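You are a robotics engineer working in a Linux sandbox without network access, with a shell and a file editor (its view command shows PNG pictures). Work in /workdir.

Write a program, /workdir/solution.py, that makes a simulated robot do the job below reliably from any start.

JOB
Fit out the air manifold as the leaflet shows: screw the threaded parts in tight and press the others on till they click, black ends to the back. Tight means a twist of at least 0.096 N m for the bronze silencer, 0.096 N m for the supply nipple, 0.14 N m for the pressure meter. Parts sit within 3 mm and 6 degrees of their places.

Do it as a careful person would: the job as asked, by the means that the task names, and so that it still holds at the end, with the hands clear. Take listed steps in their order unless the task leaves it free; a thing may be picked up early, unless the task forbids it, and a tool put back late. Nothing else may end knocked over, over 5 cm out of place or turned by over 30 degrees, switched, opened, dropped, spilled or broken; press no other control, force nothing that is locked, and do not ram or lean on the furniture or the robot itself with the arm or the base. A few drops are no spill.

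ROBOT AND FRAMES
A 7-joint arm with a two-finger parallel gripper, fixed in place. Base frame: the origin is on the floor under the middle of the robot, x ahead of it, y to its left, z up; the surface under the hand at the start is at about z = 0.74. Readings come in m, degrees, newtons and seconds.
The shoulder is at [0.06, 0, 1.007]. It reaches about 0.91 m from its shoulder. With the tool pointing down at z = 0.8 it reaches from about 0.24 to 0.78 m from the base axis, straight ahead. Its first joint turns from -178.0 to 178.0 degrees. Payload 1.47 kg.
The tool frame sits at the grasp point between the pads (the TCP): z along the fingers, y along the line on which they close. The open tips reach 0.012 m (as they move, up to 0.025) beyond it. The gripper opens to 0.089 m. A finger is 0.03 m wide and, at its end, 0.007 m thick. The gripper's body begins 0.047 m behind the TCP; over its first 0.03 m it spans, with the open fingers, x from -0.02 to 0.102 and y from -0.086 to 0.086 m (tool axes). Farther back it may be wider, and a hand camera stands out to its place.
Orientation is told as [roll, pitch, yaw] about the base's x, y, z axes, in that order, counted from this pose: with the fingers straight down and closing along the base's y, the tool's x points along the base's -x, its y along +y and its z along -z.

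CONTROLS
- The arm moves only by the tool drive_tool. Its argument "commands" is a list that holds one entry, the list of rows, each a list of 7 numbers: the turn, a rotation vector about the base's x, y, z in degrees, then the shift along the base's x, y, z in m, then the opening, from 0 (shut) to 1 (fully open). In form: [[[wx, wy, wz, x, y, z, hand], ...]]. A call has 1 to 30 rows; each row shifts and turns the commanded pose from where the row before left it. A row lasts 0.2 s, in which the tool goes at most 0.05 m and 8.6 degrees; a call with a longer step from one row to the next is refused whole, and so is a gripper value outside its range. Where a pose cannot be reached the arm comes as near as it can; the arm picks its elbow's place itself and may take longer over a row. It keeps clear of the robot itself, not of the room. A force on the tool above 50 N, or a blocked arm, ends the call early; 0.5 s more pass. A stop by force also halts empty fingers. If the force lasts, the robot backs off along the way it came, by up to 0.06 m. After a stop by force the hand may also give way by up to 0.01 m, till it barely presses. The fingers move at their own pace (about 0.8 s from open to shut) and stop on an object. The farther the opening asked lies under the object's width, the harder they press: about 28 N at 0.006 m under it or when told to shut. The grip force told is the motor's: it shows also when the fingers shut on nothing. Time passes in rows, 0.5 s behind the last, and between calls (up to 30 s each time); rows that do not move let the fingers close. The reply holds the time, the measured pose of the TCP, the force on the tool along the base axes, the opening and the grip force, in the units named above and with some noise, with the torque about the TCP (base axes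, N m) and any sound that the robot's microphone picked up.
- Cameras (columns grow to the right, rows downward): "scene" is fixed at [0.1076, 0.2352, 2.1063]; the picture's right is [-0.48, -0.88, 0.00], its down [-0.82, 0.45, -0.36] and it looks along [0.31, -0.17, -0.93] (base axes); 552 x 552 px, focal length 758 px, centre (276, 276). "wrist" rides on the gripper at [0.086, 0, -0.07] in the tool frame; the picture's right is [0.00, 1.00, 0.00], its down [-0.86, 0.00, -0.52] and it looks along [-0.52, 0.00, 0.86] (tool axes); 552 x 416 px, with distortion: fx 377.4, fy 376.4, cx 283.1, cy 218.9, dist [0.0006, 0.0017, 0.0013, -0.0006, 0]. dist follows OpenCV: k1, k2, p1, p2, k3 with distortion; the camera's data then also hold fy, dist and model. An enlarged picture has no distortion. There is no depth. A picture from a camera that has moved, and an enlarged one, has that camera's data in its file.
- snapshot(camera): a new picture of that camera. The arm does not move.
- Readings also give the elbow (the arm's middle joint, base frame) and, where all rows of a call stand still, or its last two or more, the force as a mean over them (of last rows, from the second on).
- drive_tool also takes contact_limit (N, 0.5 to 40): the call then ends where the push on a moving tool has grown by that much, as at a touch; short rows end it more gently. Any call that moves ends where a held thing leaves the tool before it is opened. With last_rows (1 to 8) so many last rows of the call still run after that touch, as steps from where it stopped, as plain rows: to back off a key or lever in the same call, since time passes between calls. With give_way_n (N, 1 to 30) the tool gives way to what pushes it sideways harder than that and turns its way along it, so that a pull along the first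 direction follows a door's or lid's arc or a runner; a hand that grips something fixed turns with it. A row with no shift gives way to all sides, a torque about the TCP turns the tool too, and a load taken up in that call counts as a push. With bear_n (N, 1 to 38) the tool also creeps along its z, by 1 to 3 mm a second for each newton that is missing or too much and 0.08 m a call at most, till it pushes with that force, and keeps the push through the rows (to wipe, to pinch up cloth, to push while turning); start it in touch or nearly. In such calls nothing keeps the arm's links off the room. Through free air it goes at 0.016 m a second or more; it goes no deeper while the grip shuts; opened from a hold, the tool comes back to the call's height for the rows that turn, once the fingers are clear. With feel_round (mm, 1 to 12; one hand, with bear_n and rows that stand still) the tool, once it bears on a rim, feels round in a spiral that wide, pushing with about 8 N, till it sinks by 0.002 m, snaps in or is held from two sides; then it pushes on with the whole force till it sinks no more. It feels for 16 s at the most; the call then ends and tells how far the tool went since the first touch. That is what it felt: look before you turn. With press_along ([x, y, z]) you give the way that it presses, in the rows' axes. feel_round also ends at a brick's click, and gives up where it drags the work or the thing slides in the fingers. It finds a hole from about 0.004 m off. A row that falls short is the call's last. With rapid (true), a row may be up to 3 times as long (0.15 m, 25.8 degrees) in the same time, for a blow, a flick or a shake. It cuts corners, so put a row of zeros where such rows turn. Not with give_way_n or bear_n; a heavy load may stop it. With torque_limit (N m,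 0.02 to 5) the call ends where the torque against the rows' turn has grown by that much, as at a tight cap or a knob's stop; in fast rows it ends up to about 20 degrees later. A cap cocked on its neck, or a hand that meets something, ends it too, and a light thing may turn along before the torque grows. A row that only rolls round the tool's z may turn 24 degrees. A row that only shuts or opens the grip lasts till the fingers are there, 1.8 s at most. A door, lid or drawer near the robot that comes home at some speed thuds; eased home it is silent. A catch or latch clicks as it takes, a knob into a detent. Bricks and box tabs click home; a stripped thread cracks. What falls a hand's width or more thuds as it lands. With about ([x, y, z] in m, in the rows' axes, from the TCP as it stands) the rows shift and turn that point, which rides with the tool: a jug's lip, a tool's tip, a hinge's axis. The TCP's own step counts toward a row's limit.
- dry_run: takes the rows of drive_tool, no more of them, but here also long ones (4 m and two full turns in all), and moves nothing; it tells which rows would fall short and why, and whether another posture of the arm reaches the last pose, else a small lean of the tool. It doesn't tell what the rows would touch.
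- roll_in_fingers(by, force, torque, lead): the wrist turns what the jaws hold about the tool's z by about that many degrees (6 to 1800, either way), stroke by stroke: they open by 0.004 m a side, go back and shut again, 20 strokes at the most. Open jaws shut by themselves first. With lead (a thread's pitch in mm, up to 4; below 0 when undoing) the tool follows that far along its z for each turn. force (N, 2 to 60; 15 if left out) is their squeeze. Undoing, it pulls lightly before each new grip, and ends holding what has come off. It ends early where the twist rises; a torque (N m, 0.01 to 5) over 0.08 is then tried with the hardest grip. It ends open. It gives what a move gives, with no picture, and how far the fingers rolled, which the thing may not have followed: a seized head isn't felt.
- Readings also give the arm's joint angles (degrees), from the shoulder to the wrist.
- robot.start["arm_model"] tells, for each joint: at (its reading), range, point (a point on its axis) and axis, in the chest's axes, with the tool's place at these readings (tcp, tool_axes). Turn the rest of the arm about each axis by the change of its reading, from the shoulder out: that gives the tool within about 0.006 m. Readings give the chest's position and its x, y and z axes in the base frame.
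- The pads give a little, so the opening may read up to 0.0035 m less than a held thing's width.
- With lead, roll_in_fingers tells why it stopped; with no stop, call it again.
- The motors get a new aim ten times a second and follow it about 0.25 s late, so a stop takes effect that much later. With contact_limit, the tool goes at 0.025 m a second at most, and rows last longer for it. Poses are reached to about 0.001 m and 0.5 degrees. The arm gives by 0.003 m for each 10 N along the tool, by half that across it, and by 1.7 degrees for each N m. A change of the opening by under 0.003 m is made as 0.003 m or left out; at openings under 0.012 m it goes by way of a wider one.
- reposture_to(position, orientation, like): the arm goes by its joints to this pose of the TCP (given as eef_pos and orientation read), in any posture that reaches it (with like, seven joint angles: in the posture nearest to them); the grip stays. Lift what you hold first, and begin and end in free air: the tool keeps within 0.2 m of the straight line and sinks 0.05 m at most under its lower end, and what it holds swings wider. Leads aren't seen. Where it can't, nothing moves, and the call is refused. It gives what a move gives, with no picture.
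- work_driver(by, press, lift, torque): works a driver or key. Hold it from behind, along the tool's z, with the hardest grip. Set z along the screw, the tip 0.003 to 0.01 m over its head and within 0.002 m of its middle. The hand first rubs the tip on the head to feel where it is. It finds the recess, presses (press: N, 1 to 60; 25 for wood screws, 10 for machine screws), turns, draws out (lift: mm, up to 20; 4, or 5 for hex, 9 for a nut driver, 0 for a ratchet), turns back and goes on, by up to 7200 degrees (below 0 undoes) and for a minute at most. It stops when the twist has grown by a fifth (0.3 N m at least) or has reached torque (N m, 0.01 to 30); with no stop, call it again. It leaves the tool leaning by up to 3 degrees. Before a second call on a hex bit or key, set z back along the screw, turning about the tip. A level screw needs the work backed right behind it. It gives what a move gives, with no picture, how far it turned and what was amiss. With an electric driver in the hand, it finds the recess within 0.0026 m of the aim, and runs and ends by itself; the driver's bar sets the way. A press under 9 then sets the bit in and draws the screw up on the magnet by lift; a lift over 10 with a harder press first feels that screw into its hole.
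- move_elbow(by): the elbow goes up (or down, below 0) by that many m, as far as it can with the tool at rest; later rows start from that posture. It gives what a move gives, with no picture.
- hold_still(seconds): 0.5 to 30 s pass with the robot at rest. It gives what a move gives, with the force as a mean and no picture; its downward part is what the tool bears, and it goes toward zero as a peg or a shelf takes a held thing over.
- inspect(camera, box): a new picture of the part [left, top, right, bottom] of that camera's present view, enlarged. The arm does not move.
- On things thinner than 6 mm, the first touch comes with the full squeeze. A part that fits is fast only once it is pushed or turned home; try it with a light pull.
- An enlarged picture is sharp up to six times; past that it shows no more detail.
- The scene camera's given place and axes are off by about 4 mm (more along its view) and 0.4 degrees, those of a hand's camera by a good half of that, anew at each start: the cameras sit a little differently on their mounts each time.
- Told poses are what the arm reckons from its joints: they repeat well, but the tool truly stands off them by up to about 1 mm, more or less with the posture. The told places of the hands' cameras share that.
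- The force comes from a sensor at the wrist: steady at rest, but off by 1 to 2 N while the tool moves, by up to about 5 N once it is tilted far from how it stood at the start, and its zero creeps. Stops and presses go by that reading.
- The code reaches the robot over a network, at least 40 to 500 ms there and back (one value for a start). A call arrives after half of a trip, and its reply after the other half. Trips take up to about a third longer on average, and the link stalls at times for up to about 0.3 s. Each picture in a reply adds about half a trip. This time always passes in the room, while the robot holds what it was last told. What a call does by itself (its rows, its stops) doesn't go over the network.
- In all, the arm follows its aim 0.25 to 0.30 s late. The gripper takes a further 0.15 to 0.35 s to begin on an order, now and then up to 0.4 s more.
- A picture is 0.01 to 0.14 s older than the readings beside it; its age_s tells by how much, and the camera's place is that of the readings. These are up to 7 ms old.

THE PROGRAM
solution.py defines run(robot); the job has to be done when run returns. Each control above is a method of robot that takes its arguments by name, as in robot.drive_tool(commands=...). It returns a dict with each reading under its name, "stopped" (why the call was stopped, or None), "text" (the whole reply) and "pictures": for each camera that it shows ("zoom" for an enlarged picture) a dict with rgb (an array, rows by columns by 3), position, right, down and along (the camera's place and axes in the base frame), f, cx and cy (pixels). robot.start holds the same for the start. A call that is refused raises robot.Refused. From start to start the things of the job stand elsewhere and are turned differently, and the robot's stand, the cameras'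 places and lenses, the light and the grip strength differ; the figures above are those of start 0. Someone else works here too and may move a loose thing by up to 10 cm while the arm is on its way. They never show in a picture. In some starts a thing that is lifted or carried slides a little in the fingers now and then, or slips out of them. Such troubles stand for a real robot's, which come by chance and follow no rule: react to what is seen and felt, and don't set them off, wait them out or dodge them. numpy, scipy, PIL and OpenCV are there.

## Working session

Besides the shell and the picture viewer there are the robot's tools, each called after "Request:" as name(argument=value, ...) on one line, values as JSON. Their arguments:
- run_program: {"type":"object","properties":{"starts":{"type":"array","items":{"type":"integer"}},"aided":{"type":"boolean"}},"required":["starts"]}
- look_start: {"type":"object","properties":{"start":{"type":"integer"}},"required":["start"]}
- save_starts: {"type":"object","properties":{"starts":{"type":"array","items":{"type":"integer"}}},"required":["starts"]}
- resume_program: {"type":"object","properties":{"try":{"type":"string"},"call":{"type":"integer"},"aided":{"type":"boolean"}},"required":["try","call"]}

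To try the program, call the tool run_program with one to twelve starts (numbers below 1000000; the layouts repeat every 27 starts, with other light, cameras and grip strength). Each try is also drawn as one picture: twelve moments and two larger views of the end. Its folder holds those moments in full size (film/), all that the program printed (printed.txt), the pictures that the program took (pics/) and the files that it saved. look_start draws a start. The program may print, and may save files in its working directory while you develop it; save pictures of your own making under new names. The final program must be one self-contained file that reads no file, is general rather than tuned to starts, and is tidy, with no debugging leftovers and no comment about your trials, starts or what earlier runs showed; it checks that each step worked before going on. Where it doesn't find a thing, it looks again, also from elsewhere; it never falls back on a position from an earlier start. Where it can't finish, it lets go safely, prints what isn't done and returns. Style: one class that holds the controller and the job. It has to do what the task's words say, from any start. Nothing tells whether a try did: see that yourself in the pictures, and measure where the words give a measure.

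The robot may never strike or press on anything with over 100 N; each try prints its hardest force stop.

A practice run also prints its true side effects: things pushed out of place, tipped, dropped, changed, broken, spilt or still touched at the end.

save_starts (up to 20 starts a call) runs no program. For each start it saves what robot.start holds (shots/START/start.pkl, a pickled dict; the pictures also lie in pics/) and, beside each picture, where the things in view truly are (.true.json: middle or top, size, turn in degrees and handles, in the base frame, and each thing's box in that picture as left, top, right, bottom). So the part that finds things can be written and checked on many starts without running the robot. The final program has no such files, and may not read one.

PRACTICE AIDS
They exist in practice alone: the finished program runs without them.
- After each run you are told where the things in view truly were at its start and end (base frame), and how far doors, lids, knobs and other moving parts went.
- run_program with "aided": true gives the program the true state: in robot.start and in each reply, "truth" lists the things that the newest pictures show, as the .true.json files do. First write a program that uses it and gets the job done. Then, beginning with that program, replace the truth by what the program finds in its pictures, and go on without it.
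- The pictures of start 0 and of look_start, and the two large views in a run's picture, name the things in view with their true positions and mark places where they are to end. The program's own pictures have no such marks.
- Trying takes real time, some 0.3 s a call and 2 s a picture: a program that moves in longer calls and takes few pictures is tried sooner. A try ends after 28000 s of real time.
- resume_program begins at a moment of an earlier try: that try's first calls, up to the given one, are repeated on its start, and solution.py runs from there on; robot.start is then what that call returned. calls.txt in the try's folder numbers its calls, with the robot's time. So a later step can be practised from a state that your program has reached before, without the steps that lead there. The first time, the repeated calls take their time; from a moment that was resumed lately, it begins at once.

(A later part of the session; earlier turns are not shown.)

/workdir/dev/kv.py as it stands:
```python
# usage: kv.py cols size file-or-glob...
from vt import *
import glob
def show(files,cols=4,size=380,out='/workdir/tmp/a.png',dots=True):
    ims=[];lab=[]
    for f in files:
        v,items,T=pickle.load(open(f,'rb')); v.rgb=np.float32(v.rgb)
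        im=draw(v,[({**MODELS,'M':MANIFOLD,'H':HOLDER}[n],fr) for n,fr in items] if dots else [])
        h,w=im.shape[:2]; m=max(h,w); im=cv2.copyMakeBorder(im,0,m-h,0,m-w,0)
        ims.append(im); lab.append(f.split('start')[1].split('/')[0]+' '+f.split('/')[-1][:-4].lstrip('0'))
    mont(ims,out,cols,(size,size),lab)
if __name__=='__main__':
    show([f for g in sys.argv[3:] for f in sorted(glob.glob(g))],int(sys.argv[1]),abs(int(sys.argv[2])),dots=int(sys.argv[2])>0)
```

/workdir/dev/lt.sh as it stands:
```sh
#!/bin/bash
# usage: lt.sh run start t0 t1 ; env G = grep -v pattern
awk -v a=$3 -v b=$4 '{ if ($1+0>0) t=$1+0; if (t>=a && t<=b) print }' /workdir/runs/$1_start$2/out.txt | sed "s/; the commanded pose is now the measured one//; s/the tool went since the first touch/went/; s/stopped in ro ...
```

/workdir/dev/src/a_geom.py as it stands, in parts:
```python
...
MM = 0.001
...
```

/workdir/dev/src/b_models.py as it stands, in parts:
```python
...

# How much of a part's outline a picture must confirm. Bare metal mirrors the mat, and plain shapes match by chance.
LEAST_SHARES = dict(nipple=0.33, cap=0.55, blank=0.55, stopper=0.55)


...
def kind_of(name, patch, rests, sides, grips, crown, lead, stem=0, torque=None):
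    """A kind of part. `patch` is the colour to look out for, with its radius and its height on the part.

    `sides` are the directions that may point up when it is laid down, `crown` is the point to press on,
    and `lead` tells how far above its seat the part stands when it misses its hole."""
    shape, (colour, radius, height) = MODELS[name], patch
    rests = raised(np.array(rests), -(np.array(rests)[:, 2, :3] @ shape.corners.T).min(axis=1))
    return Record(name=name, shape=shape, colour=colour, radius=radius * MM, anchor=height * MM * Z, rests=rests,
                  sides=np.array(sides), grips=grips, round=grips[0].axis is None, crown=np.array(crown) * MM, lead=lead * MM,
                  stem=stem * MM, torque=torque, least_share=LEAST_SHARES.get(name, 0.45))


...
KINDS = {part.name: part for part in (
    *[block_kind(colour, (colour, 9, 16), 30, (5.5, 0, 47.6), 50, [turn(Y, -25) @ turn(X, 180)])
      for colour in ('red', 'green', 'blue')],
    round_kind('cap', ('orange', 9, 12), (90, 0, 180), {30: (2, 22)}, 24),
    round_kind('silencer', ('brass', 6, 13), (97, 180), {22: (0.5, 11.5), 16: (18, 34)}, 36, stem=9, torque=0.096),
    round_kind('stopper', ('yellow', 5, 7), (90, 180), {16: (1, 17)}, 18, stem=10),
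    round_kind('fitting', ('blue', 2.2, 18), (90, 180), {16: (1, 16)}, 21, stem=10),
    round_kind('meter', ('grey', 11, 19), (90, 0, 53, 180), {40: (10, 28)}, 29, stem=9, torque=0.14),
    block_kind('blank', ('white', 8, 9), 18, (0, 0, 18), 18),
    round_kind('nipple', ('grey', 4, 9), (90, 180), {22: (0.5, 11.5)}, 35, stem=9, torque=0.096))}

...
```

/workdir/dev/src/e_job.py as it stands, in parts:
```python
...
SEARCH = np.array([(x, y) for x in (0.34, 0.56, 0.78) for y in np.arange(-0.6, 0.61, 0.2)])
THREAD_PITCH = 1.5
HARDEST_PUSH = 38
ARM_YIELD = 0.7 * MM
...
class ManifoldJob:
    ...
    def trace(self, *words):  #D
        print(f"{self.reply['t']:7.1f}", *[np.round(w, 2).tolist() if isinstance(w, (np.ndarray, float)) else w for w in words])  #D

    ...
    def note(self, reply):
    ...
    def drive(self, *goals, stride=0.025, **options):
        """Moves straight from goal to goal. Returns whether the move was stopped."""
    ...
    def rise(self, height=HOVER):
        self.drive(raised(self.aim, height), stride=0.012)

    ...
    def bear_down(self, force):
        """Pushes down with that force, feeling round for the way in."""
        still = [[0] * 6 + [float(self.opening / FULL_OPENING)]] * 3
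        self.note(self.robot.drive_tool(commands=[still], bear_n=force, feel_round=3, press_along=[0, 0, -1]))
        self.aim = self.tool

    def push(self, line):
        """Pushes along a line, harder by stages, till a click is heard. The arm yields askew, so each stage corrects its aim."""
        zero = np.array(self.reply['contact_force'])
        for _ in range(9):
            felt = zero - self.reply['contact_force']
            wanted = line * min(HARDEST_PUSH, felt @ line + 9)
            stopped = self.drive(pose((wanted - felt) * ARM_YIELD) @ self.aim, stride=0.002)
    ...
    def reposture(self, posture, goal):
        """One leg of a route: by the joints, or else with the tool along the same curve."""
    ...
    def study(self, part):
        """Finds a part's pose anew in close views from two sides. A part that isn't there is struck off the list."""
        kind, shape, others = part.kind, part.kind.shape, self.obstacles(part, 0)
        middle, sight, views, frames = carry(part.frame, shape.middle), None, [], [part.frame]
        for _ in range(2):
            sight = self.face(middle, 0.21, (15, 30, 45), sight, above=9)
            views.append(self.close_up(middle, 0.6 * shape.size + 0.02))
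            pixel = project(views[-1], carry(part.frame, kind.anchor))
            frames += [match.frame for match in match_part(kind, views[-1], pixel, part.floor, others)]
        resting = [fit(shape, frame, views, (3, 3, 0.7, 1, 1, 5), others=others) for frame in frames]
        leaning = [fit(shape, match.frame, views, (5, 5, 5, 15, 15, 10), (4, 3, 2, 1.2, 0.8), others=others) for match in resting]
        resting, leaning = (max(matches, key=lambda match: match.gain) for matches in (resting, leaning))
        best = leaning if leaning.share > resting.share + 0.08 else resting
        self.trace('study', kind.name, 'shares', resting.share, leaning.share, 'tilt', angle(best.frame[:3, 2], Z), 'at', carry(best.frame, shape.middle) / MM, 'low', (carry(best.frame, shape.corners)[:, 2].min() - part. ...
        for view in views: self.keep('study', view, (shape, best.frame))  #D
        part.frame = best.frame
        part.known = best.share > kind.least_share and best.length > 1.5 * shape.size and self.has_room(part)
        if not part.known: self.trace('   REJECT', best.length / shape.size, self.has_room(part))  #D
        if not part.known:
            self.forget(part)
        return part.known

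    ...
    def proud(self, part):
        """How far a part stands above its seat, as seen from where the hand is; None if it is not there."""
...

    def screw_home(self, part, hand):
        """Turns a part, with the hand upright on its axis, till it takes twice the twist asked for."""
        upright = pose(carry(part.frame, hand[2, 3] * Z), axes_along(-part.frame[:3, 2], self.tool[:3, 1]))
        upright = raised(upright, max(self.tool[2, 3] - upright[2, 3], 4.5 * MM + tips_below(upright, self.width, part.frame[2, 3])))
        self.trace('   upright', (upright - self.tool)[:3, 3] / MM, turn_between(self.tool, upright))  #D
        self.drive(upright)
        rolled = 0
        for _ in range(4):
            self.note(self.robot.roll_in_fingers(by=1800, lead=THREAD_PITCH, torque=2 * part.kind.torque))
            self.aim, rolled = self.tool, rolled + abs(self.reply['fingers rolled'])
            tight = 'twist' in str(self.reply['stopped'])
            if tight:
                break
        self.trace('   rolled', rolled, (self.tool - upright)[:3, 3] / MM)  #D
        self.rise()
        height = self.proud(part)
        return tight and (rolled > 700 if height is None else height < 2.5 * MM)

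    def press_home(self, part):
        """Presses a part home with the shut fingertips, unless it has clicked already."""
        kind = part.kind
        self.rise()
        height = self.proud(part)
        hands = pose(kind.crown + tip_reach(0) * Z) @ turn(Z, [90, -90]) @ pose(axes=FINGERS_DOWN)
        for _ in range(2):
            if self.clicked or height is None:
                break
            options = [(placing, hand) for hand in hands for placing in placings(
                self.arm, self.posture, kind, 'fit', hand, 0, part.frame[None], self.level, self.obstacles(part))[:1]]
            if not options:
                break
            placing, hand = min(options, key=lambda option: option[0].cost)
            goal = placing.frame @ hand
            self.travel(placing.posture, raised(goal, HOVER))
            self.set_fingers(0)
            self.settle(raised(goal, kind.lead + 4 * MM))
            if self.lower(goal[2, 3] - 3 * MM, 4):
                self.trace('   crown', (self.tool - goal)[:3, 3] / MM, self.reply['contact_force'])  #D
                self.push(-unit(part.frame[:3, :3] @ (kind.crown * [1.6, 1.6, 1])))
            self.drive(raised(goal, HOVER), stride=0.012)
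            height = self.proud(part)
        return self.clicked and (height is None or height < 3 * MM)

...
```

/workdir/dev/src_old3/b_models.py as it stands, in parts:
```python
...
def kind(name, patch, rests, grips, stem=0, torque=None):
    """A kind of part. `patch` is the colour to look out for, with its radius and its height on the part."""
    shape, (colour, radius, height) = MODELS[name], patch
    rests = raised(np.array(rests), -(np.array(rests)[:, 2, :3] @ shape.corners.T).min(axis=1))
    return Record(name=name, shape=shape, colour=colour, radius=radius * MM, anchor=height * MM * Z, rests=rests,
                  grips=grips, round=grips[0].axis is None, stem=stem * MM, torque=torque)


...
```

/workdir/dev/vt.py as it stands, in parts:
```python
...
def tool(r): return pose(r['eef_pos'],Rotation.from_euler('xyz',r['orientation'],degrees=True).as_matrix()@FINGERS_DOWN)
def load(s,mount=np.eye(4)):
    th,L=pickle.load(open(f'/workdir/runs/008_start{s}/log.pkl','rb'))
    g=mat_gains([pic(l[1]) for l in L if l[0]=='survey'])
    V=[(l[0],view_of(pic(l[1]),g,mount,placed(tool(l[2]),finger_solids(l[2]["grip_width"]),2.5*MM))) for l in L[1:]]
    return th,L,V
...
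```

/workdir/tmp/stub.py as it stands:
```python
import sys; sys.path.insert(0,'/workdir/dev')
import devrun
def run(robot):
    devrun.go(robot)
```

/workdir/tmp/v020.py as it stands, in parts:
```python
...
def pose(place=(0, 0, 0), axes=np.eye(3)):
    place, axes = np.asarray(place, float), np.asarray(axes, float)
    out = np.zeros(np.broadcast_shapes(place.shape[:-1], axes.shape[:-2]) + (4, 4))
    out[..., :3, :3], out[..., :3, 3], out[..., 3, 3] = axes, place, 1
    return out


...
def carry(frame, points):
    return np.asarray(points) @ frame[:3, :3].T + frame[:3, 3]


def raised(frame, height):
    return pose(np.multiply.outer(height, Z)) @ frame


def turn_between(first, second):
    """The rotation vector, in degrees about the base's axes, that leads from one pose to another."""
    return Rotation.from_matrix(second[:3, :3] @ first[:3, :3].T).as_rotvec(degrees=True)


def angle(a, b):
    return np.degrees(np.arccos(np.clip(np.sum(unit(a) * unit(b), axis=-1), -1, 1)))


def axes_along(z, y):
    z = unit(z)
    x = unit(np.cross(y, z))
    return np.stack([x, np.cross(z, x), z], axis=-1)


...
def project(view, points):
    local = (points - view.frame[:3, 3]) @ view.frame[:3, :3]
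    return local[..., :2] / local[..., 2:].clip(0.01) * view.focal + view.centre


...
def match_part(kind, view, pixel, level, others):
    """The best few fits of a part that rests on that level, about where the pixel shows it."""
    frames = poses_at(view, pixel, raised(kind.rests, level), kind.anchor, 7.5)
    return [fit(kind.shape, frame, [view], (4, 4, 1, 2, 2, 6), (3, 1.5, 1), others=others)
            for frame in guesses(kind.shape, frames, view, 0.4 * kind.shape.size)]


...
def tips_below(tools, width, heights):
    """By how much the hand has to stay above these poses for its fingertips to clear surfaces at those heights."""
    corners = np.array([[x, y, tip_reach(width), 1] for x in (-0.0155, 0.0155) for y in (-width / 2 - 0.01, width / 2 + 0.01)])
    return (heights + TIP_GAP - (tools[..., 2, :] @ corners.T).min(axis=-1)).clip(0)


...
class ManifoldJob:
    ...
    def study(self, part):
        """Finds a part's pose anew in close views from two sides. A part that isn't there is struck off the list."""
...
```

Request:
resume_program(try="021_start29", call=235, aided=true)

```text
start 29: the program ran to its end; ended at 666 s after 11 calls; force stops 0; side effects: none; picture: runs/022_start29/film.png
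truly, at the start (base frame, m): red solenoid valve middle [0.647, 0.175, 0.752], turned 43.0 degrees; green solenoid valve middle [0.539, 0.243, 0.752], turned -30.0 degrees; blue solenoid valve middle [0.355, 0.001, 0.752], turned -139.0 degrees; blanking plate middle [0.652, 0.285, 0.749], turned 45.0 degrees; hose fitting middle [0.683, -0.48, 0.748], turned -56.0 degrees; hose fitting middle [0.454, -0.262, 0.748], turned -127.0 degrees; hose fitting middle [0.731, -0.151, 0.748], turned -100.0 degrees; port stopper middle [0.386, -0.249, 0.748], turned 141.0 degrees; bronze silencer middle [0.551, -0.61, 0.749], turned 54.0 degrees; bronze silencer middle [0.439, -0.43, 0.749], turned -163.0 degrees; supply nipple middle [0.712, -0.399, 0.75], turned 103.0 degrees; pressure meter middle [0.446, -0.137, 0.759], turned -83.0 degrees; regulator cap middle [0.523, -0.226, 0.752], turned 137.0 degrees
truly, at the end (base frame, m): red solenoid valve middle [0.647, 0.175, 0.752], turned 43.0 degrees; green solenoid valve middle [0.539, 0.243, 0.752], turned -30.0 degrees; blue solenoid valve middle [0.355, 0.001, 0.752], turned -139.0 degrees; blanking plate middle [0.652, 0.285, 0.749], turned 45.0 degrees; hose fitting middle [0.683, -0.48, 0.748], turned -56.0 degrees; hose fitting middle [0.454, -0.262, 0.748], turned -127.0 degrees; hose fitting middle [0.4, 0.325, 0.748], turned 91.0 degrees; bronze silencer middle [0.652, -0.26, 0.79], turned -150.0 degrees; bronze silencer middle [0.578, -0.26, 0.79], turned -166.0 degrees; pressure meter middle [0.585, -0.028, 0.786], turned -66.0 degrees; regulator cap middle [0.523, -0.226, 0.752], turned 137.0 degrees; valve block leaflet middle [0.857, -0.122, 0.873], turned -90.0 degrees
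start 522.3 [0.5781, -0.2605, 0.8086] [0.1, -1.1, 30.6] [-0.6, 0.8, 0.2] 0.0208 stopped in row 7: the force on the tool changed by as much as was asked; the commanded pose now lies on the row's line, as far along as the tool got
     []
feel 539.5 [0.5783, -0.2598, 0.8075] [-0.6, -1.2, 28.8] [4.3, -3.4, 2.8] 0.0192 None
     ['the tool went since the first touch: [0.0003, 0.0006, -0.0012]']
open 541.2 [0.5782, -0.2599, 0.8074] [-0.6, -1.2, 28.7] [-0.2, 0.2, -0.4] 0.0291 None
     []
still 542.9 [0.5783, -0.2599, 0.8075] [-0.6, -1.2, 28.7] [-0.1, 0.6, -0.4] 0.0291 None
     []
zero 543.9 [0.5783, -0.2599, 0.8075] [-0.6, -1.2, 28.7] [0.0, 0.5, -0.4] 0.0291 None
     []
up 545.0 [0.5759, -0.2566, 0.8048] [-0.2, -0.9, 28.7] [-0.2, 0.0, -0.4] 0.0291 None
     []
still 546.5 [0.5759, -0.2566, 0.8049] [-0.2, -0.9, 28.7] [-0.2, 0.2, -0.1] 0.0291 None
     []
roll 573.6 [0.5773, -0.2607, 0.8035] [-1.8, -0.3, 118.7] [-0.5, 0.5, -0.2] 0.0291 None
     ['fingers rolled: 270.0', 'strokes: 3']
roll 592.2 [0.577, -0.2602, 0.8028] [0.3, -2.0, 28.6] [-0.1, 0.4, -0.4] 0.0291 None
     ['fingers rolled: 270.0', 'strokes: 3']
roll 618.9 [0.5767, -0.2611, 0.8023] [-3.1, -0.5, 118.0] [-0.2, 0.2, -0.3] 0.0291 None
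     ['fingers rolled: 270.0', 'strokes: 3']
roll 653.7 [0.5765, -0.2612, 0.8034] [-0.7, -3.4, 41.7] [-0.3, 0.1, -0.4] 0.0291 the twist at the wrist rose to the torque asked for
     ['fingers rolled: 230.0', 'strokes: 6']
roll 665.7 [0.5766, -0.2612, 0.8035] [-0.6, -3.4, 42.1] [-0.3, 0.1, -0.3] 0.0291 the twist at the wrist rose to the torque asked for
     ['fingers rolled: 0.0', 'strokes: 2']
```

```bash
cd /workdir; cat runs/0{17,18,21}_start*/out.txt | grep -A1 -E " rolled [0-9]" | grep proud | awk '{print $6}' | tr -d ']' | sort -n | tr '\n' ' '; echo;  cat runs/0{17,18,21}_start*/out.txt | grep -A1 -E " rolled [0-9]" | grep proud | awk '{print $3}' | sort -n | head -12 | tr '\n' ' '
cat > solution.py <<'E'
import numpy as np
def run(robot):
    def show(tag,r):
        print(tag,r['t'],r['eef_pos'],r['orientation'],r['contact_force'],r['grip_width'],r['stopped'])
        print('    ',[l for l in r['text'].split('\n') if l.startswith(('the tool','fingers','strokes','heard'))])
        return r
    show('start',robot.start)
    w=robot.start['grip_width']; h=(0.017-0.007)/0.0889
    r=show('feel',robot.drive_tool(commands=[[[0]*6+[h]]*3],bear_n=7,feel_round=3,press_along=[0,0,-1]))
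    r=show('sync',robot.reposture_to(position=r['eef_pos'],orientation=r['orientation'],like=r['joint angles']))
    h=(w+.008)/.0889
    show('open',robot.drive_tool(commands=[[[0]*6+[h]]]))
    show('up',robot.drive_tool(commands=[[[0,0,0,0,0,.0017,h],[0]*6+[h]]]))
    show('up',robot.drive_tool(commands=[[[0,0,0,0,0,.01,h],[0]*6+[h]]]))
E
```

```text
-0.73 -0.72 -0.62 -0.61 -0.53 -0.52 -0.43 -0.43 -0.4 -0.36 -0.29 -0.29 -0.27 -0.27 -0.27 -0.25 -0.23 -0.22 -0.21 -0.2 -0.19 -0.19 -0.19 -0.17 -0.17 -0.15 -0.14 -0.11 -0.11 -0.1 -0.1 -0.08 -0.08 -0.08 -0.08 -0.08 -0.06 -0.06 -0.04 -0.03 -0.01 -0.0 -0.0 0.0 0.0 0.01 0.02 0.03 0.04 0.04 0.05 0.09 0.11 0.12 0.13 0.15 0.15 0.16 0.16 0.16 0.16 0.17 0.2 0.21 0.22 0.23 0.24 0.24 0.25 0.25 0.27 0.27 0.28 0.31 0.31 0.32 0.34 0.34 0.35 0.36 0.37 0.38 0.39 0.39 0.4 0.4 0.41 0.41 0.41 0.42 0.42 0.42 0.43 0.44 0.44 0.45 0.46 0.47 0.49 0.49 0.51 0.51 0.52 0.55 0.55 0.57 0.59 0.59 0.6 0.61 0.62 0.63 0.63 0.63 0.63 0.65 0.66 0.67 0.7 0.71 0.73 0.74 0.79 0.8 0.81 0.84 0.86 0.87 0.89 0.96 0.97 1.0 1.07 1.12 1.21 1.23 1.3 1.44 1.49 1.55 1.94 2.3 
0.37 0.6 0.6 0.64 0.66 0.66 0.66 0.67 0.68 0.69 0.69 0.7 
```

Request:
resume_program(try="021_start29", call=235, aided=true)

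```text
start 29: the program ran to its end; ended at 544 s after 5 calls; force stops 0; side effects: none; picture: runs/023_start29/film.png
truly, at the start (base frame, m): red solenoid valve middle [0.647, 0.175, 0.752], turned 43.0 degrees; green solenoid valve middle [0.539, 0.243, 0.752], turned -30.0 degrees; blue solenoid valve middle [0.355, 0.001, 0.752], turned -139.0 degrees; blanking plate middle [0.652, 0.285, 0.749], turned 45.0 degrees; hose fitting middle [0.683, -0.48, 0.748], turned -56.0 degrees; hose fitting middle [0.454, -0.262, 0.748], turned -127.0 degrees; hose fitting middle [0.731, -0.151, 0.748], turned -100.0 degrees; port stopper middle [0.386, -0.249, 0.748], turned 141.0 degrees; bronze silencer middle [0.551, -0.61, 0.749], turned 54.0 degrees; bronze silencer middle [0.439, -0.43, 0.749], turned -163.0 degrees; supply nipple middle [0.712, -0.399, 0.75], turned 103.0 degrees; pressure meter middle [0.446, -0.137, 0.759], turned -83.0 degrees; regulator cap middle [0.523, -0.226, 0.752], turned 137.0 degrees
truly, at the end (base frame, m): red solenoid valve middle [0.647, 0.175, 0.752], turned 43.0 degrees; green solenoid valve middle [0.539, 0.243, 0.752], turned -30.0 degrees; blue solenoid valve middle [0.355, 0.001, 0.752], turned -139.0 degrees; blanking plate middle [0.652, 0.285, 0.749], turned 45.0 degrees; hose fitting middle [0.683, -0.48, 0.748], turned -56.0 degrees; hose fitting middle [0.454, -0.262, 0.748], turned -127.0 degrees; hose fitting middle [0.4, 0.325, 0.748], turned 91.0 degrees; bronze silencer middle [0.652, -0.26, 0.79], turned -150.0 degrees; bronze silencer middle [0.578, -0.26, 0.793], turned 179.0 degrees; pressure meter middle [0.585, -0.028, 0.786], turned -66.0 degrees; regulator cap middle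 [0.523, -0.226, 0.752], turned 137.0 degrees; valve block leaflet middle [0.857, -0.122, 0.873], turned -90.0 degrees
start 522.3 [0.5781, -0.2605, 0.8086] [0.1, -1.1, 30.6] [-0.6, 0.8, 0.2] 0.0208 stopped in row 7: the force on the tool changed by as much as was asked; the commanded pose now lies on the row's line, as far along as the tool got
     []
feel 539.5 [0.5783, -0.2598, 0.8075] [-0.6, -1.2, 28.8] [4.3, -3.4, 2.8] 0.0192 None
     ['the tool went since the first touch: [0.0003, 0.0006, -0.0012]']
sync 540.4 [0.5783, -0.2599, 0.8075] [-0.6, -1.2, 28.8] [0.7, 0.1, -0.1] 0.0192 None
     []
open 541.7 [0.5782, -0.2598, 0.8074] [-0.6, -1.2, 28.8] [-0.2, 0.4, -0.2] 0.0291 None
     []
up 542.7 [0.5783, -0.2599, 0.8093] [-0.6, -1.2, 28.8] [-0.4, 0.4, -0.7] 0.0291 None
     []
up 543.8 [0.5781, -0.2599, 0.8193] [-0.6, -1.2, 28.8] [-0.2, 0.1, -0.3] 0.0291 None
     []
```

```bash
cd /workdir/dev; cp ../tmp/stub.py ../solution.py; python3 - <<'E'
def sub(f,a,b):
    s=open('src/'+f).read(); assert s.count(a)==1,(f,a,s.count(a)); open('src/'+f,'w').write(s.replace(a,b))
sub('e_job.py',"""feel_round=3, press_along=[0, 0, -1]))
        self.aim = self.tool
""","""feel_round=3, press_along=[0, 0, -1]))
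        self.relax()

    def relax(self):
        \"\"\"Makes the tool's present pose the commanded one, as a stop does by itself.\"\"\"
        self.aim = self.tool
        if not self.reply['stopped']:
            self.reposture(self.posture, self.tool)
""")
s=open('src/e_job.py').read()
a=s.index("    def screw_home(self, part, hand):"); b=s.index("    def press_home(self, part):")
s=s[:a]+'''    def screw_home(self, part, hand):
        """Turns a part, with the hand upright on its axis, till it takes twice the twist asked for.

        A twist that comes before the thread's end is only believed if it comes again after the hand is set anew."""
        rolled = 0
        for _ in range(5):
            upright = pose(carry(part.frame, hand[2, 3] * Z), axes_along(-part.frame[:3, 2], self.tool[:3, 1]))
            lowest = THREAD_TURNS * THREAD_PITCH * MM + tips_below(upright, self.width, part.frame[2, 3])
            upright = raised(upright, max(self.tool[2, 3] - upright[2, 3], lowest))
            self.trace('   upright', (upright - self.tool)[:3, 3] / MM, turn_between(self.tool, upright))  #D
            self.drive(upright)
            self.note(self.robot.roll_in_fingers(by=1500, lead=THREAD_PITCH, torque=2 * part.kind.torque))
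            tight, further = 'twist' in str(self.reply['stopped']), abs(self.reply['fingers rolled'])
            rolled += further
            self.trace('   rolled', rolled, (self.tool - upright)[:3, 3] / MM)  #D
            self.relax()
            if tight and (rolled > 360 * THREAD_TURNS - 60 or further < 20):
                break
        self.rise()
        height = self.proud(part)
        return tight and (rolled > 700 if height is None else height < 2.5 * MM)

'''+s[b:]
s=s.replace("THREAD_PITCH = 1.5\n","THREAD_PITCH, THREAD_TURNS = 1.5, 3\n")
open('src/e_job.py','w').write(s)
E
export G='push|site share|missing'; echo --28; W=150 ./lt.sh 021 28 1140 1200; echo --42;  W=150 ./lt.sh 021 42 585 680; echo --27; W=150 ./lt.sh 021 27 615 700 | grep -E ">>|new|study|plan|nipple:|REJ"; W=150 ./lt.sh 021 27 1615 1760 | grep -E ">>|new|study|plan|fitting:|REJ"
```

```text
--28
 1140.3 proud 0.6 [0.13,-0.1,0.35]
 1140.3 ===== blue 20 -21 cpu 50.31
 1151.0 study blue shares 0.89 0.89 tilt 89.83 at [705.44,100.98,753.03] low -0.2
 1151.0 plan blue lay w 62.0 theta 77.83 lean 12.0 costs 2.2 3.58 early 0.0
 1160.1 hover share 0.94 shift [0.47,-0.55,-0.23] [0.1,0.18,-0.35]
 1164.4 down [-0.13,-0.19,0.27] False [0.3,0.8,-0.3]
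 1166.1 grip 61.9 [0.9,0.9,0.0]
blue: no free way for the arm
 1173.0 aside lay [0.44,-0.28,0.74]
 1186.4 bench True [-0.17,-0.04,-0.17] [-0.1,0.5,-0.5]
--42
 586.0 grip 21.9 [0.9,0.3,0.5]
 592.3 >> ['stopped: the held thing left the tool'] F [-0.4,-0.2,0.6] w 0.01 z 0.86
nipple: the nipple slipped out of the fingers
 597.8 new nipple [554.29,64.2,811.54] 1.05
 604.7 study nipple shares 0.33 0.35 tilt 90.22 at [563.29,55.29,786.39] low -0.06
 604.7 plan nipple lay w 22.0 theta 90.22 lean 0.0 costs 0.43 5.46 early 0.0
 608.8 hover share 0.36 shift [0.98,-3.35,0.0] [-0.02,-0.01,0.82]
 612.2 down [0.06,0.12,0.12] False [-0.2,-0.4,0.2]
 613.6 grip 10.5 [-0.4,-0.5,0.2]
nipple: the fingers missed the nipple
 623.9 study nipple shares 0.3 0.33 tilt 178.74 at [564.63,44.13,798.79] low 0.0
 623.9 REJECT 1.73 True
 634.0 new nipple [448.24,222.77,750.59] 2.02
 639.5 study nipple shares 0.37 0.41 tilt 179.09 at [446.86,222.98,762.91] low 0.14
 639.5 plan nipple lay w 22.0 theta 120.1 lean 59.0 costs 0.36 5.56 early 0.0
 644.1 hover share 0.51 shift [0.54,2.1,0.01] [0.03,-0.02,0.01]
 647.4 down [-0.16,0.13,-0.07] False [-0.1,0.4,0.9]
 648.8 grip 9.3 [-0.3,1.3,1.9]
nipple: the fingers missed the nipple
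 654.5 gone nipple 0.16 -23.59
 654.5 new nipple [450.29,217.09,775.38] 2.17
 659.8 study nipple shares 0.37 0.37 tilt 178.88 at [450.01,216.23,762.36] low -0.42
 659.8 plan nipple lay w 22.0 theta 127.88 lean 53.0 costs 0.59 5.4 early 0.09
 665.0 hover share 0.52 shift [1.16,0.02,-0.02] [0.05,0.08,-1.36]
 668.3 down [0.13,-0.0,-0.13] False [-0.4,0.3,1.1]
 669.7 grip 19.2 [-0.5,0.3,1.1]
--27
 626.9 >> ['heard: thud','stopped: the held thing left the tool'] F [3.6,2.5,0.9] w 0.01 z 0.86
nipple: the nipple slipped out of the fingers
 633.3 new nipple [348.29,-361.86,751.38] 3.44
 640.0 study nipple shares 0.71 0.7 tilt 90.84 at [356.03,-351.49,750.11] low -1.21
 640.0 plan nipple stand w 22.0 theta 26.84 lean 64.0 costs 5.04 2.18 early 6.39
 678.0 plan nipple fit w 22.0 theta 0.04 lean 0.05 costs 1.78 0.21 early 0.0
 690.9 >> ['stopped in row 12: the held thing left the tool'] F [0.1,-0.2,0.5] w 0.01 z 0.83
nipple: the nipple slipped out of the fingers
 697.4 new nipple [581.8,-274.3,769.44] 2.03
 1623.7 >> ['heard: thud','stopped in row 9: the held thing left the tool'] F [-1.1,-0.6,0.3] w 0.0 z 0.86
fitting: the fitting slipped out of the fingers
 1631.1 new fitting [447.25,-431.64,749.36] 3.28
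 1636.6 study fitting shares 0.83 0.83 tilt 90.2 at [451.46,-427.79,749.18] low -0.56
 1636.6 plan fitting lay w 16.0 theta 90.2 lean 0.0 costs 0.31 5.0 early 0.0
 1667.2 study fitting shares 0.77 0.78 tilt 90.32 at [358.67,-439.18,749.25] low -0.51
 1667.2 plan fitting stand w 16.0 theta 31.32 lean 59.0 costs 5.08 1.48 early 5.04
 1702.7 >> ['stopped in row 4: the held thing left the tool'] F [-0.9,-1.0,0.6] w 0.0 z 0.8
fitting: the fitting slipped out of the fingers
 1709.3 new fitting [506.42,-267.47,749.6] 2.82
 1715.6 study fitting shares 0.81 0.81 tilt 90.39 at [504.86,-273.54,749.6] low -0.18
 1715.6 plan fitting lay w 31.0 theta 90.0 lean 0.39 costs 5.16 4.81 early 0.0
 1749.1 study fitting shares 0.72 0.71 tilt 90.35 at [358.97,-481.04,749.45] low -0.31
 1749.1 plan fitting stand w 16.0 theta 31.35 lean 59.0 costs 7.54 1.43 early 5.47
```

```bash
cd /workdir/dev; python3 kv.py 4 320 '../runs/021_start42/k/0059[0-9]*scan.pkl' '../runs/021_start42/k/0060[0-9]*.pkl' '../runs/021_start42/k/0062[3]*study.pkl' '../runs/021_start42/k/0063[9]*study.pkl' '../runs/021_start42/k/0064[0-9]*hover.pkl' '../runs/021_start42/k/0065[9]*study.pkl' '../runs/021_start42/k/0066[0-9]*hover.pkl'
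```

```text
(no output)
```

View /workdir/tmp/a.png

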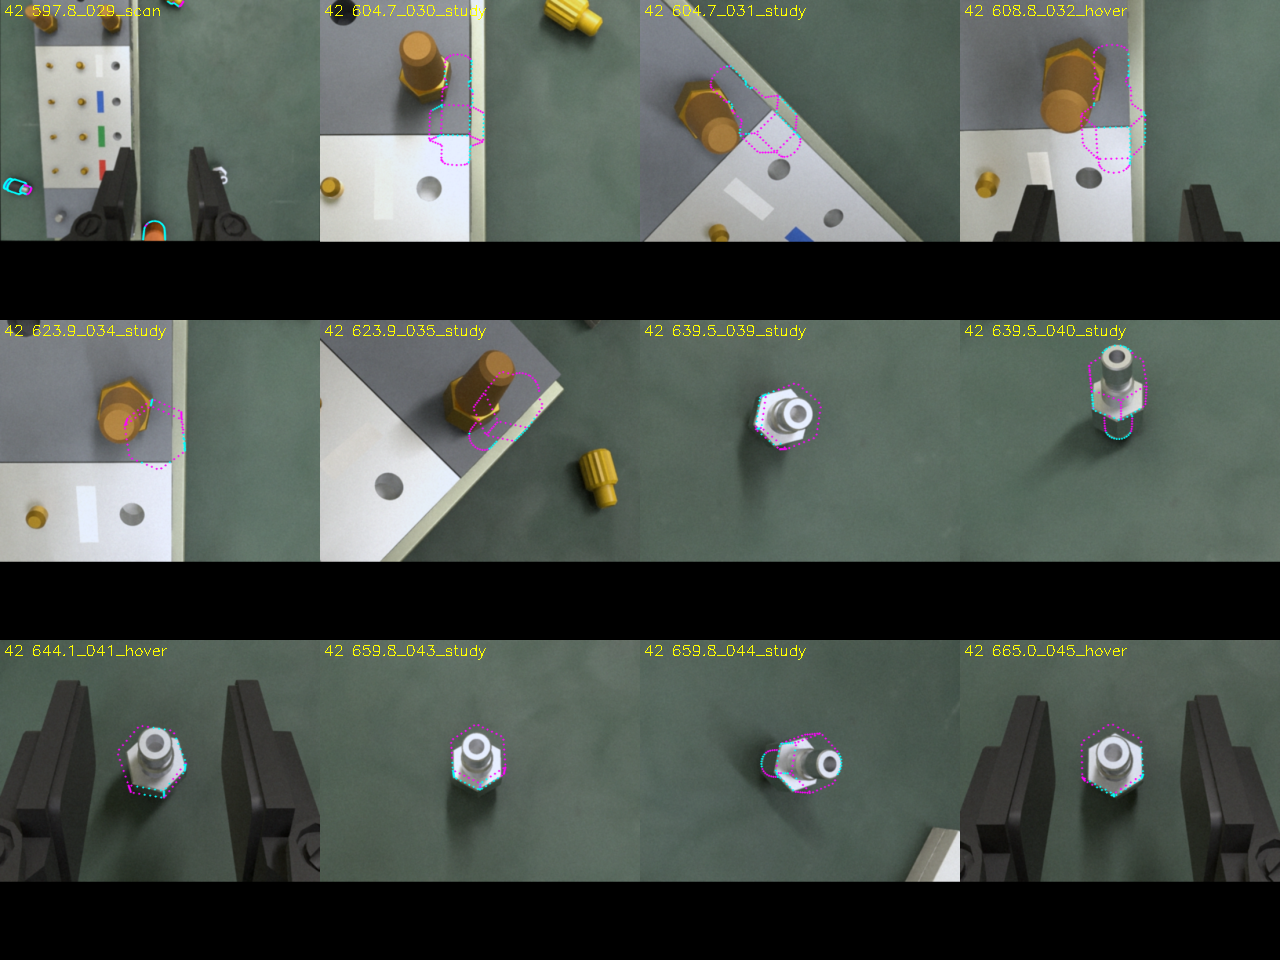

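```bash
cd /workdir/dev; python3 - <<'E'
def sub(f,a,b):
    s=open('src/'+f).read(); assert s.count(a)==1,(f,a,s.count(a)); open('src/'+f,'w').write(s.replace(a,b))
sub('b_models.py',"(97, 180), {22","(97, 180, 0), {22")
sub('b_models.py',"('yellow', 5, 7), (90, 180)","('yellow', 5, 7), (90, 180, 0)")
sub('b_models.py',"('blue', 2.2, 18), (90, 180)","('blue', 2.2, 18), (90, 180, 0)")
sub('b_models.py',"('grey', 4, 9), (90, 180)","('grey', 4, 9), (90, 180, 0)")
E
cat > t8.py <<'E'
# offline: redo the studies with the present models
from vt import *
import glob,sys,collections
from multiprocessing import Pool
def work(fs):
    views=[]
    for f in fs:
        v,items,T=pickle.load(open(f,'rb')); v.rgb=np.float32(v.rgb); views.append(v)
    n,frame=items[0]; kind=KINDS[n]; shape=kind.shape
    low=carry(frame,shape.corners)[:,2].min()
    floor=min((0.740,0.758,0.776),key=lambda z:min(abs(low-z),abs(frame[2,3]-z) if frame[2,2]>.97 else 1))
    frames=[frame]
    for v in views: frames+=[m.frame for m in match_part(kind,v,project(v,carry(frame,kind.anchor)),floor,None)]
    res=[fit(shape,fr,views,(3,3,.7,1,1,5)) for fr in frames]
    b=max(res,key=lambda m:m.gain)
    return fs[0],n,floor,res[0].share,b.share,angle(frame[:3,2],Z),angle(b.frame[:3,2],Z),np.linalg.norm(carry(b.frame,shape.middle)-carry(frame,shape.middle))/MM
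if __name__=='__main__':
    G=collections.defaultdict(list)
    for f in sorted(glob.glob(f'/workdir/runs/{sys.argv[1]}_start*/k/*study.pkl')): G[f[:-14]].append(f)
    jobs=[fs for fs in G.values() if len(fs)==2 and pickle.load(open(fs[0],'rb'))[1][0][0] in sys.argv[2:]]
    R=Pool(2).map(work,jobs); print(len(R))
    for f,n,fl,a,b,t0,t1,d in R:
        if abs(t0-t1)>15 or d>3: print(f.split('runs/')[1][:-14],n,fl,round(a,2),round(b,2),round(t0),round(t1),round(d,1))
    for n in sys.argv[2:]: print(n,sorted(round(float(r[4]),2) for r in R if r[1]==n)[:14])
E
time OMP_NUM_THREADS=1 python3 t8.py 021 nipple silencer fitting stopper
```

```text
168
021_start42/k/00604.7 nipple 0.776 0.34 0.38 90 0 11.7
021_start42/k/00623.9 nipple 0.776 0.28 0.32 179 2 11.9
021_start42/k/00639.5 nipple 0.74 0.38 0.69 179 1 0.5
021_start42/k/00659.8 nipple 0.74 0.38 0.59 179 1 0.5
nipple [0.32, 0.38, 0.51, 0.56, 0.59, 0.59, 0.61, 0.62, 0.63, 0.63, 0.63, 0.64, 0.64, 0.64]
silencer [0.75, 0.83, 0.87, 0.88, 0.89, 0.91, 0.92, 0.92, 0.92, 0.93, 0.94, 0.95, 0.95, 0.95]
fitting [0.67, 0.69, 0.69, 0.7, 0.71, 0.71, 0.72, 0.72, 0.73, 0.73, 0.74, 0.75, 0.75, 0.75]
stopper [0.95, 0.97, 0.98, 0.99, 0.99, 0.99, 0.99, 0.99, 0.99, 1.0, 1.0, 1.0, 1.0, 1.0]
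real	0m15.735s
user	0m26.438s
sys	0m3.781s
```

```bash
cd /workdir/dev; cat ../runs/0{17,18,21}_start*/out.txt | grep "study nipple" | awk '{print $5}' | sort -n | head -14 | tr '\n' ' '; echo; grep -h -E "study .* at \[[0-9.]+, [-0-9.]+, (7[6-9][0-9]|8[0-9][0-9])" ../runs/0{17,18,19,21}_start*/out.txt | grep -v -E "meter|red|green|blue" | awk '{print $3,$5,$6,$8,$12}' | tr '\n' ';'
python3 - <<'E'
def sub(f,a,b):
    s=open('src/'+f).read(); assert s.count(a)==1,(f,a,s.count(a)); open('src/'+f,'w').write(s.replace(a,b))
sub('e_job.py',"""        part.known = best.share > kind.least_share and best.length""","""        least = kind.least_share if part.floor < self.level + MM else max(kind.least_share, LEAST_SHARE)
        part.known = best.share > least and best.length""")
sub('b_models.py',"""# How much of a part's outline a picture must confirm. Bare metal mirrors the mat, and plain shapes match by chance.
LEAST_SHARES = dict(""","""# How much of a part's outline a picture must confirm. Bare metal mirrors the mat, and plain shapes match by chance.
LEAST_SHARE = 0.45
LEAST_SHARES = dict(""")
sub('b_models.py',"LEAST_SHARES.get(name, 0.45)","LEAST_SHARES.get(name, LEAST_SHARE)")
E
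```

```text
0.0 0.0 0.0 0.0 0.0 0.0 0.01 0.08 0.09 0.12 0.12 0.14 0.15 0.15 
blank 0.29 0.3 94.17 770.66];blank 0.4 0.4 90.08 787.96];blank 0.44 0.44 175.21 785.27];blank 0.2 0.25 87.38 807.3];blank 0.46 0.47 97.23 788.33];blank 0.18 0.48 92.44 807.32];blank 0.28 0.35 90.26 807.51];blank 0.23 0.43 78.49 782.51];blank 0.34 0.45 101.78 787.71];blank 0.28 0.41 85.57 801.56];blank 0.26 0.35 88.65 783.19];blank 0.32 0.4 88.5 803.69];blank 0.38 0.46 88.76 792.5];blank 0.3 0.48 90.11 806.31];blank 0.31 0.37 87.78 807.36];blank 0.23 0.3 90.35 807.43];blank 0.23 0.24 86.92 807.11];blank 0.36 0.44 87.76 788.41];blank 0.21 0.36 7.05 786.78];blank 0.31 0.3 87.26 807.34];blank 0.23 0.23 90.07 770.2];blank 0.31 0.38 88.05 788.35];blank 0.16 0.21 179.93 767.06];blank 0.33 0.35 1.25 767.06];blank 0.23 0.23 90.08 771.31];blank 0.27 0.28 90.02 771.32];silencer 1.0 1.0 97.7 767.89];silencer 0.47 0.43 179.74 781.34];silencer 0.45 0.48 179.37 781.04];silencer 0.47 0.45 178.96 780.94];silencer 0.46 0.49 178.44 781.08];silencer 0.48 0.49 178.35 780.94];silencer 0.47 0.47 178.06 781.86];silencer 0.42 0.44 178.05 781.59];silencer 0.41 0.5 176.77 779.94];silencer 0.44 0.45 179.61 781.31];silencer 0.42 0.43 178.7 781.74];silencer 0.45 0.46 178.17 781.41];silencer 0.36 0.43 177.99 781.7];silencer 0.45 0.53 177.58 780.06];nipple 0.7 0.7 91.15 769.0];nipple 0.23 0.24 179.04 781.53];nipple 0.4 0.89 69.27 781.88];nipple 0.37 0.56 70.87 783.64];blank 0.0 0.0 90.0 772.81];fitting 0.92 0.63 89.89 785.75];nipple 0.24 0.27 179.68 762.36];nipple 0.0 0.0 179.99 762.4];nipple 0.17 0.11 177.9 762.45];nipple 0.0 0.0 180.0 762.38];nipple 0.0 0.0 180.0 762.39];nipple 0.0 0.0 180.0 762.39];nipple 0.0 0.0 180.0 762.39];nipple 0.15 0.19 178.58 780.63];nipple 0.14 0.19 179.72 762.23];nipple 0.0 0.0 178.63 762.4];nipple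 0.15 0.21 179.61 762.39];nipple 0.12 0.15 179.75 762.33];nipple 0.12 0.25 169.18 761.46];nipple 0.08 0.17 171.9 764.57];nipple 0.09 0.14 179.43 798.37];nipple 0.01 0.01 179.91 762.36];nipple 0.46 0.46 179.43 762.47];fitting 0.22 0.29 179.58 774.26];fitting 0.91 0.91 0.17 764.54];fitting 0.87 0.89 90.94 767.44];silencer 0.99 1.0 97.54 767.15];fitting 0.8 0.82 0.4 763.83];silencer 0.08 0.12 179.65 761.89];silencer 0.12 0.16 179.67 763.74];silencer 1.0 1.0 0.09 772.73];silencer 0.99 0.99 98.73 785.96];nipple 0.83 0.84 90.77 768.71];nipple 0.33 0.35 90.22 786.39];nipple 0.3 0.33 178.74 798.79];nipple 0.37 0.41 179.09 762.91];nipple 0.37 0.37 178.88 762.36];
```

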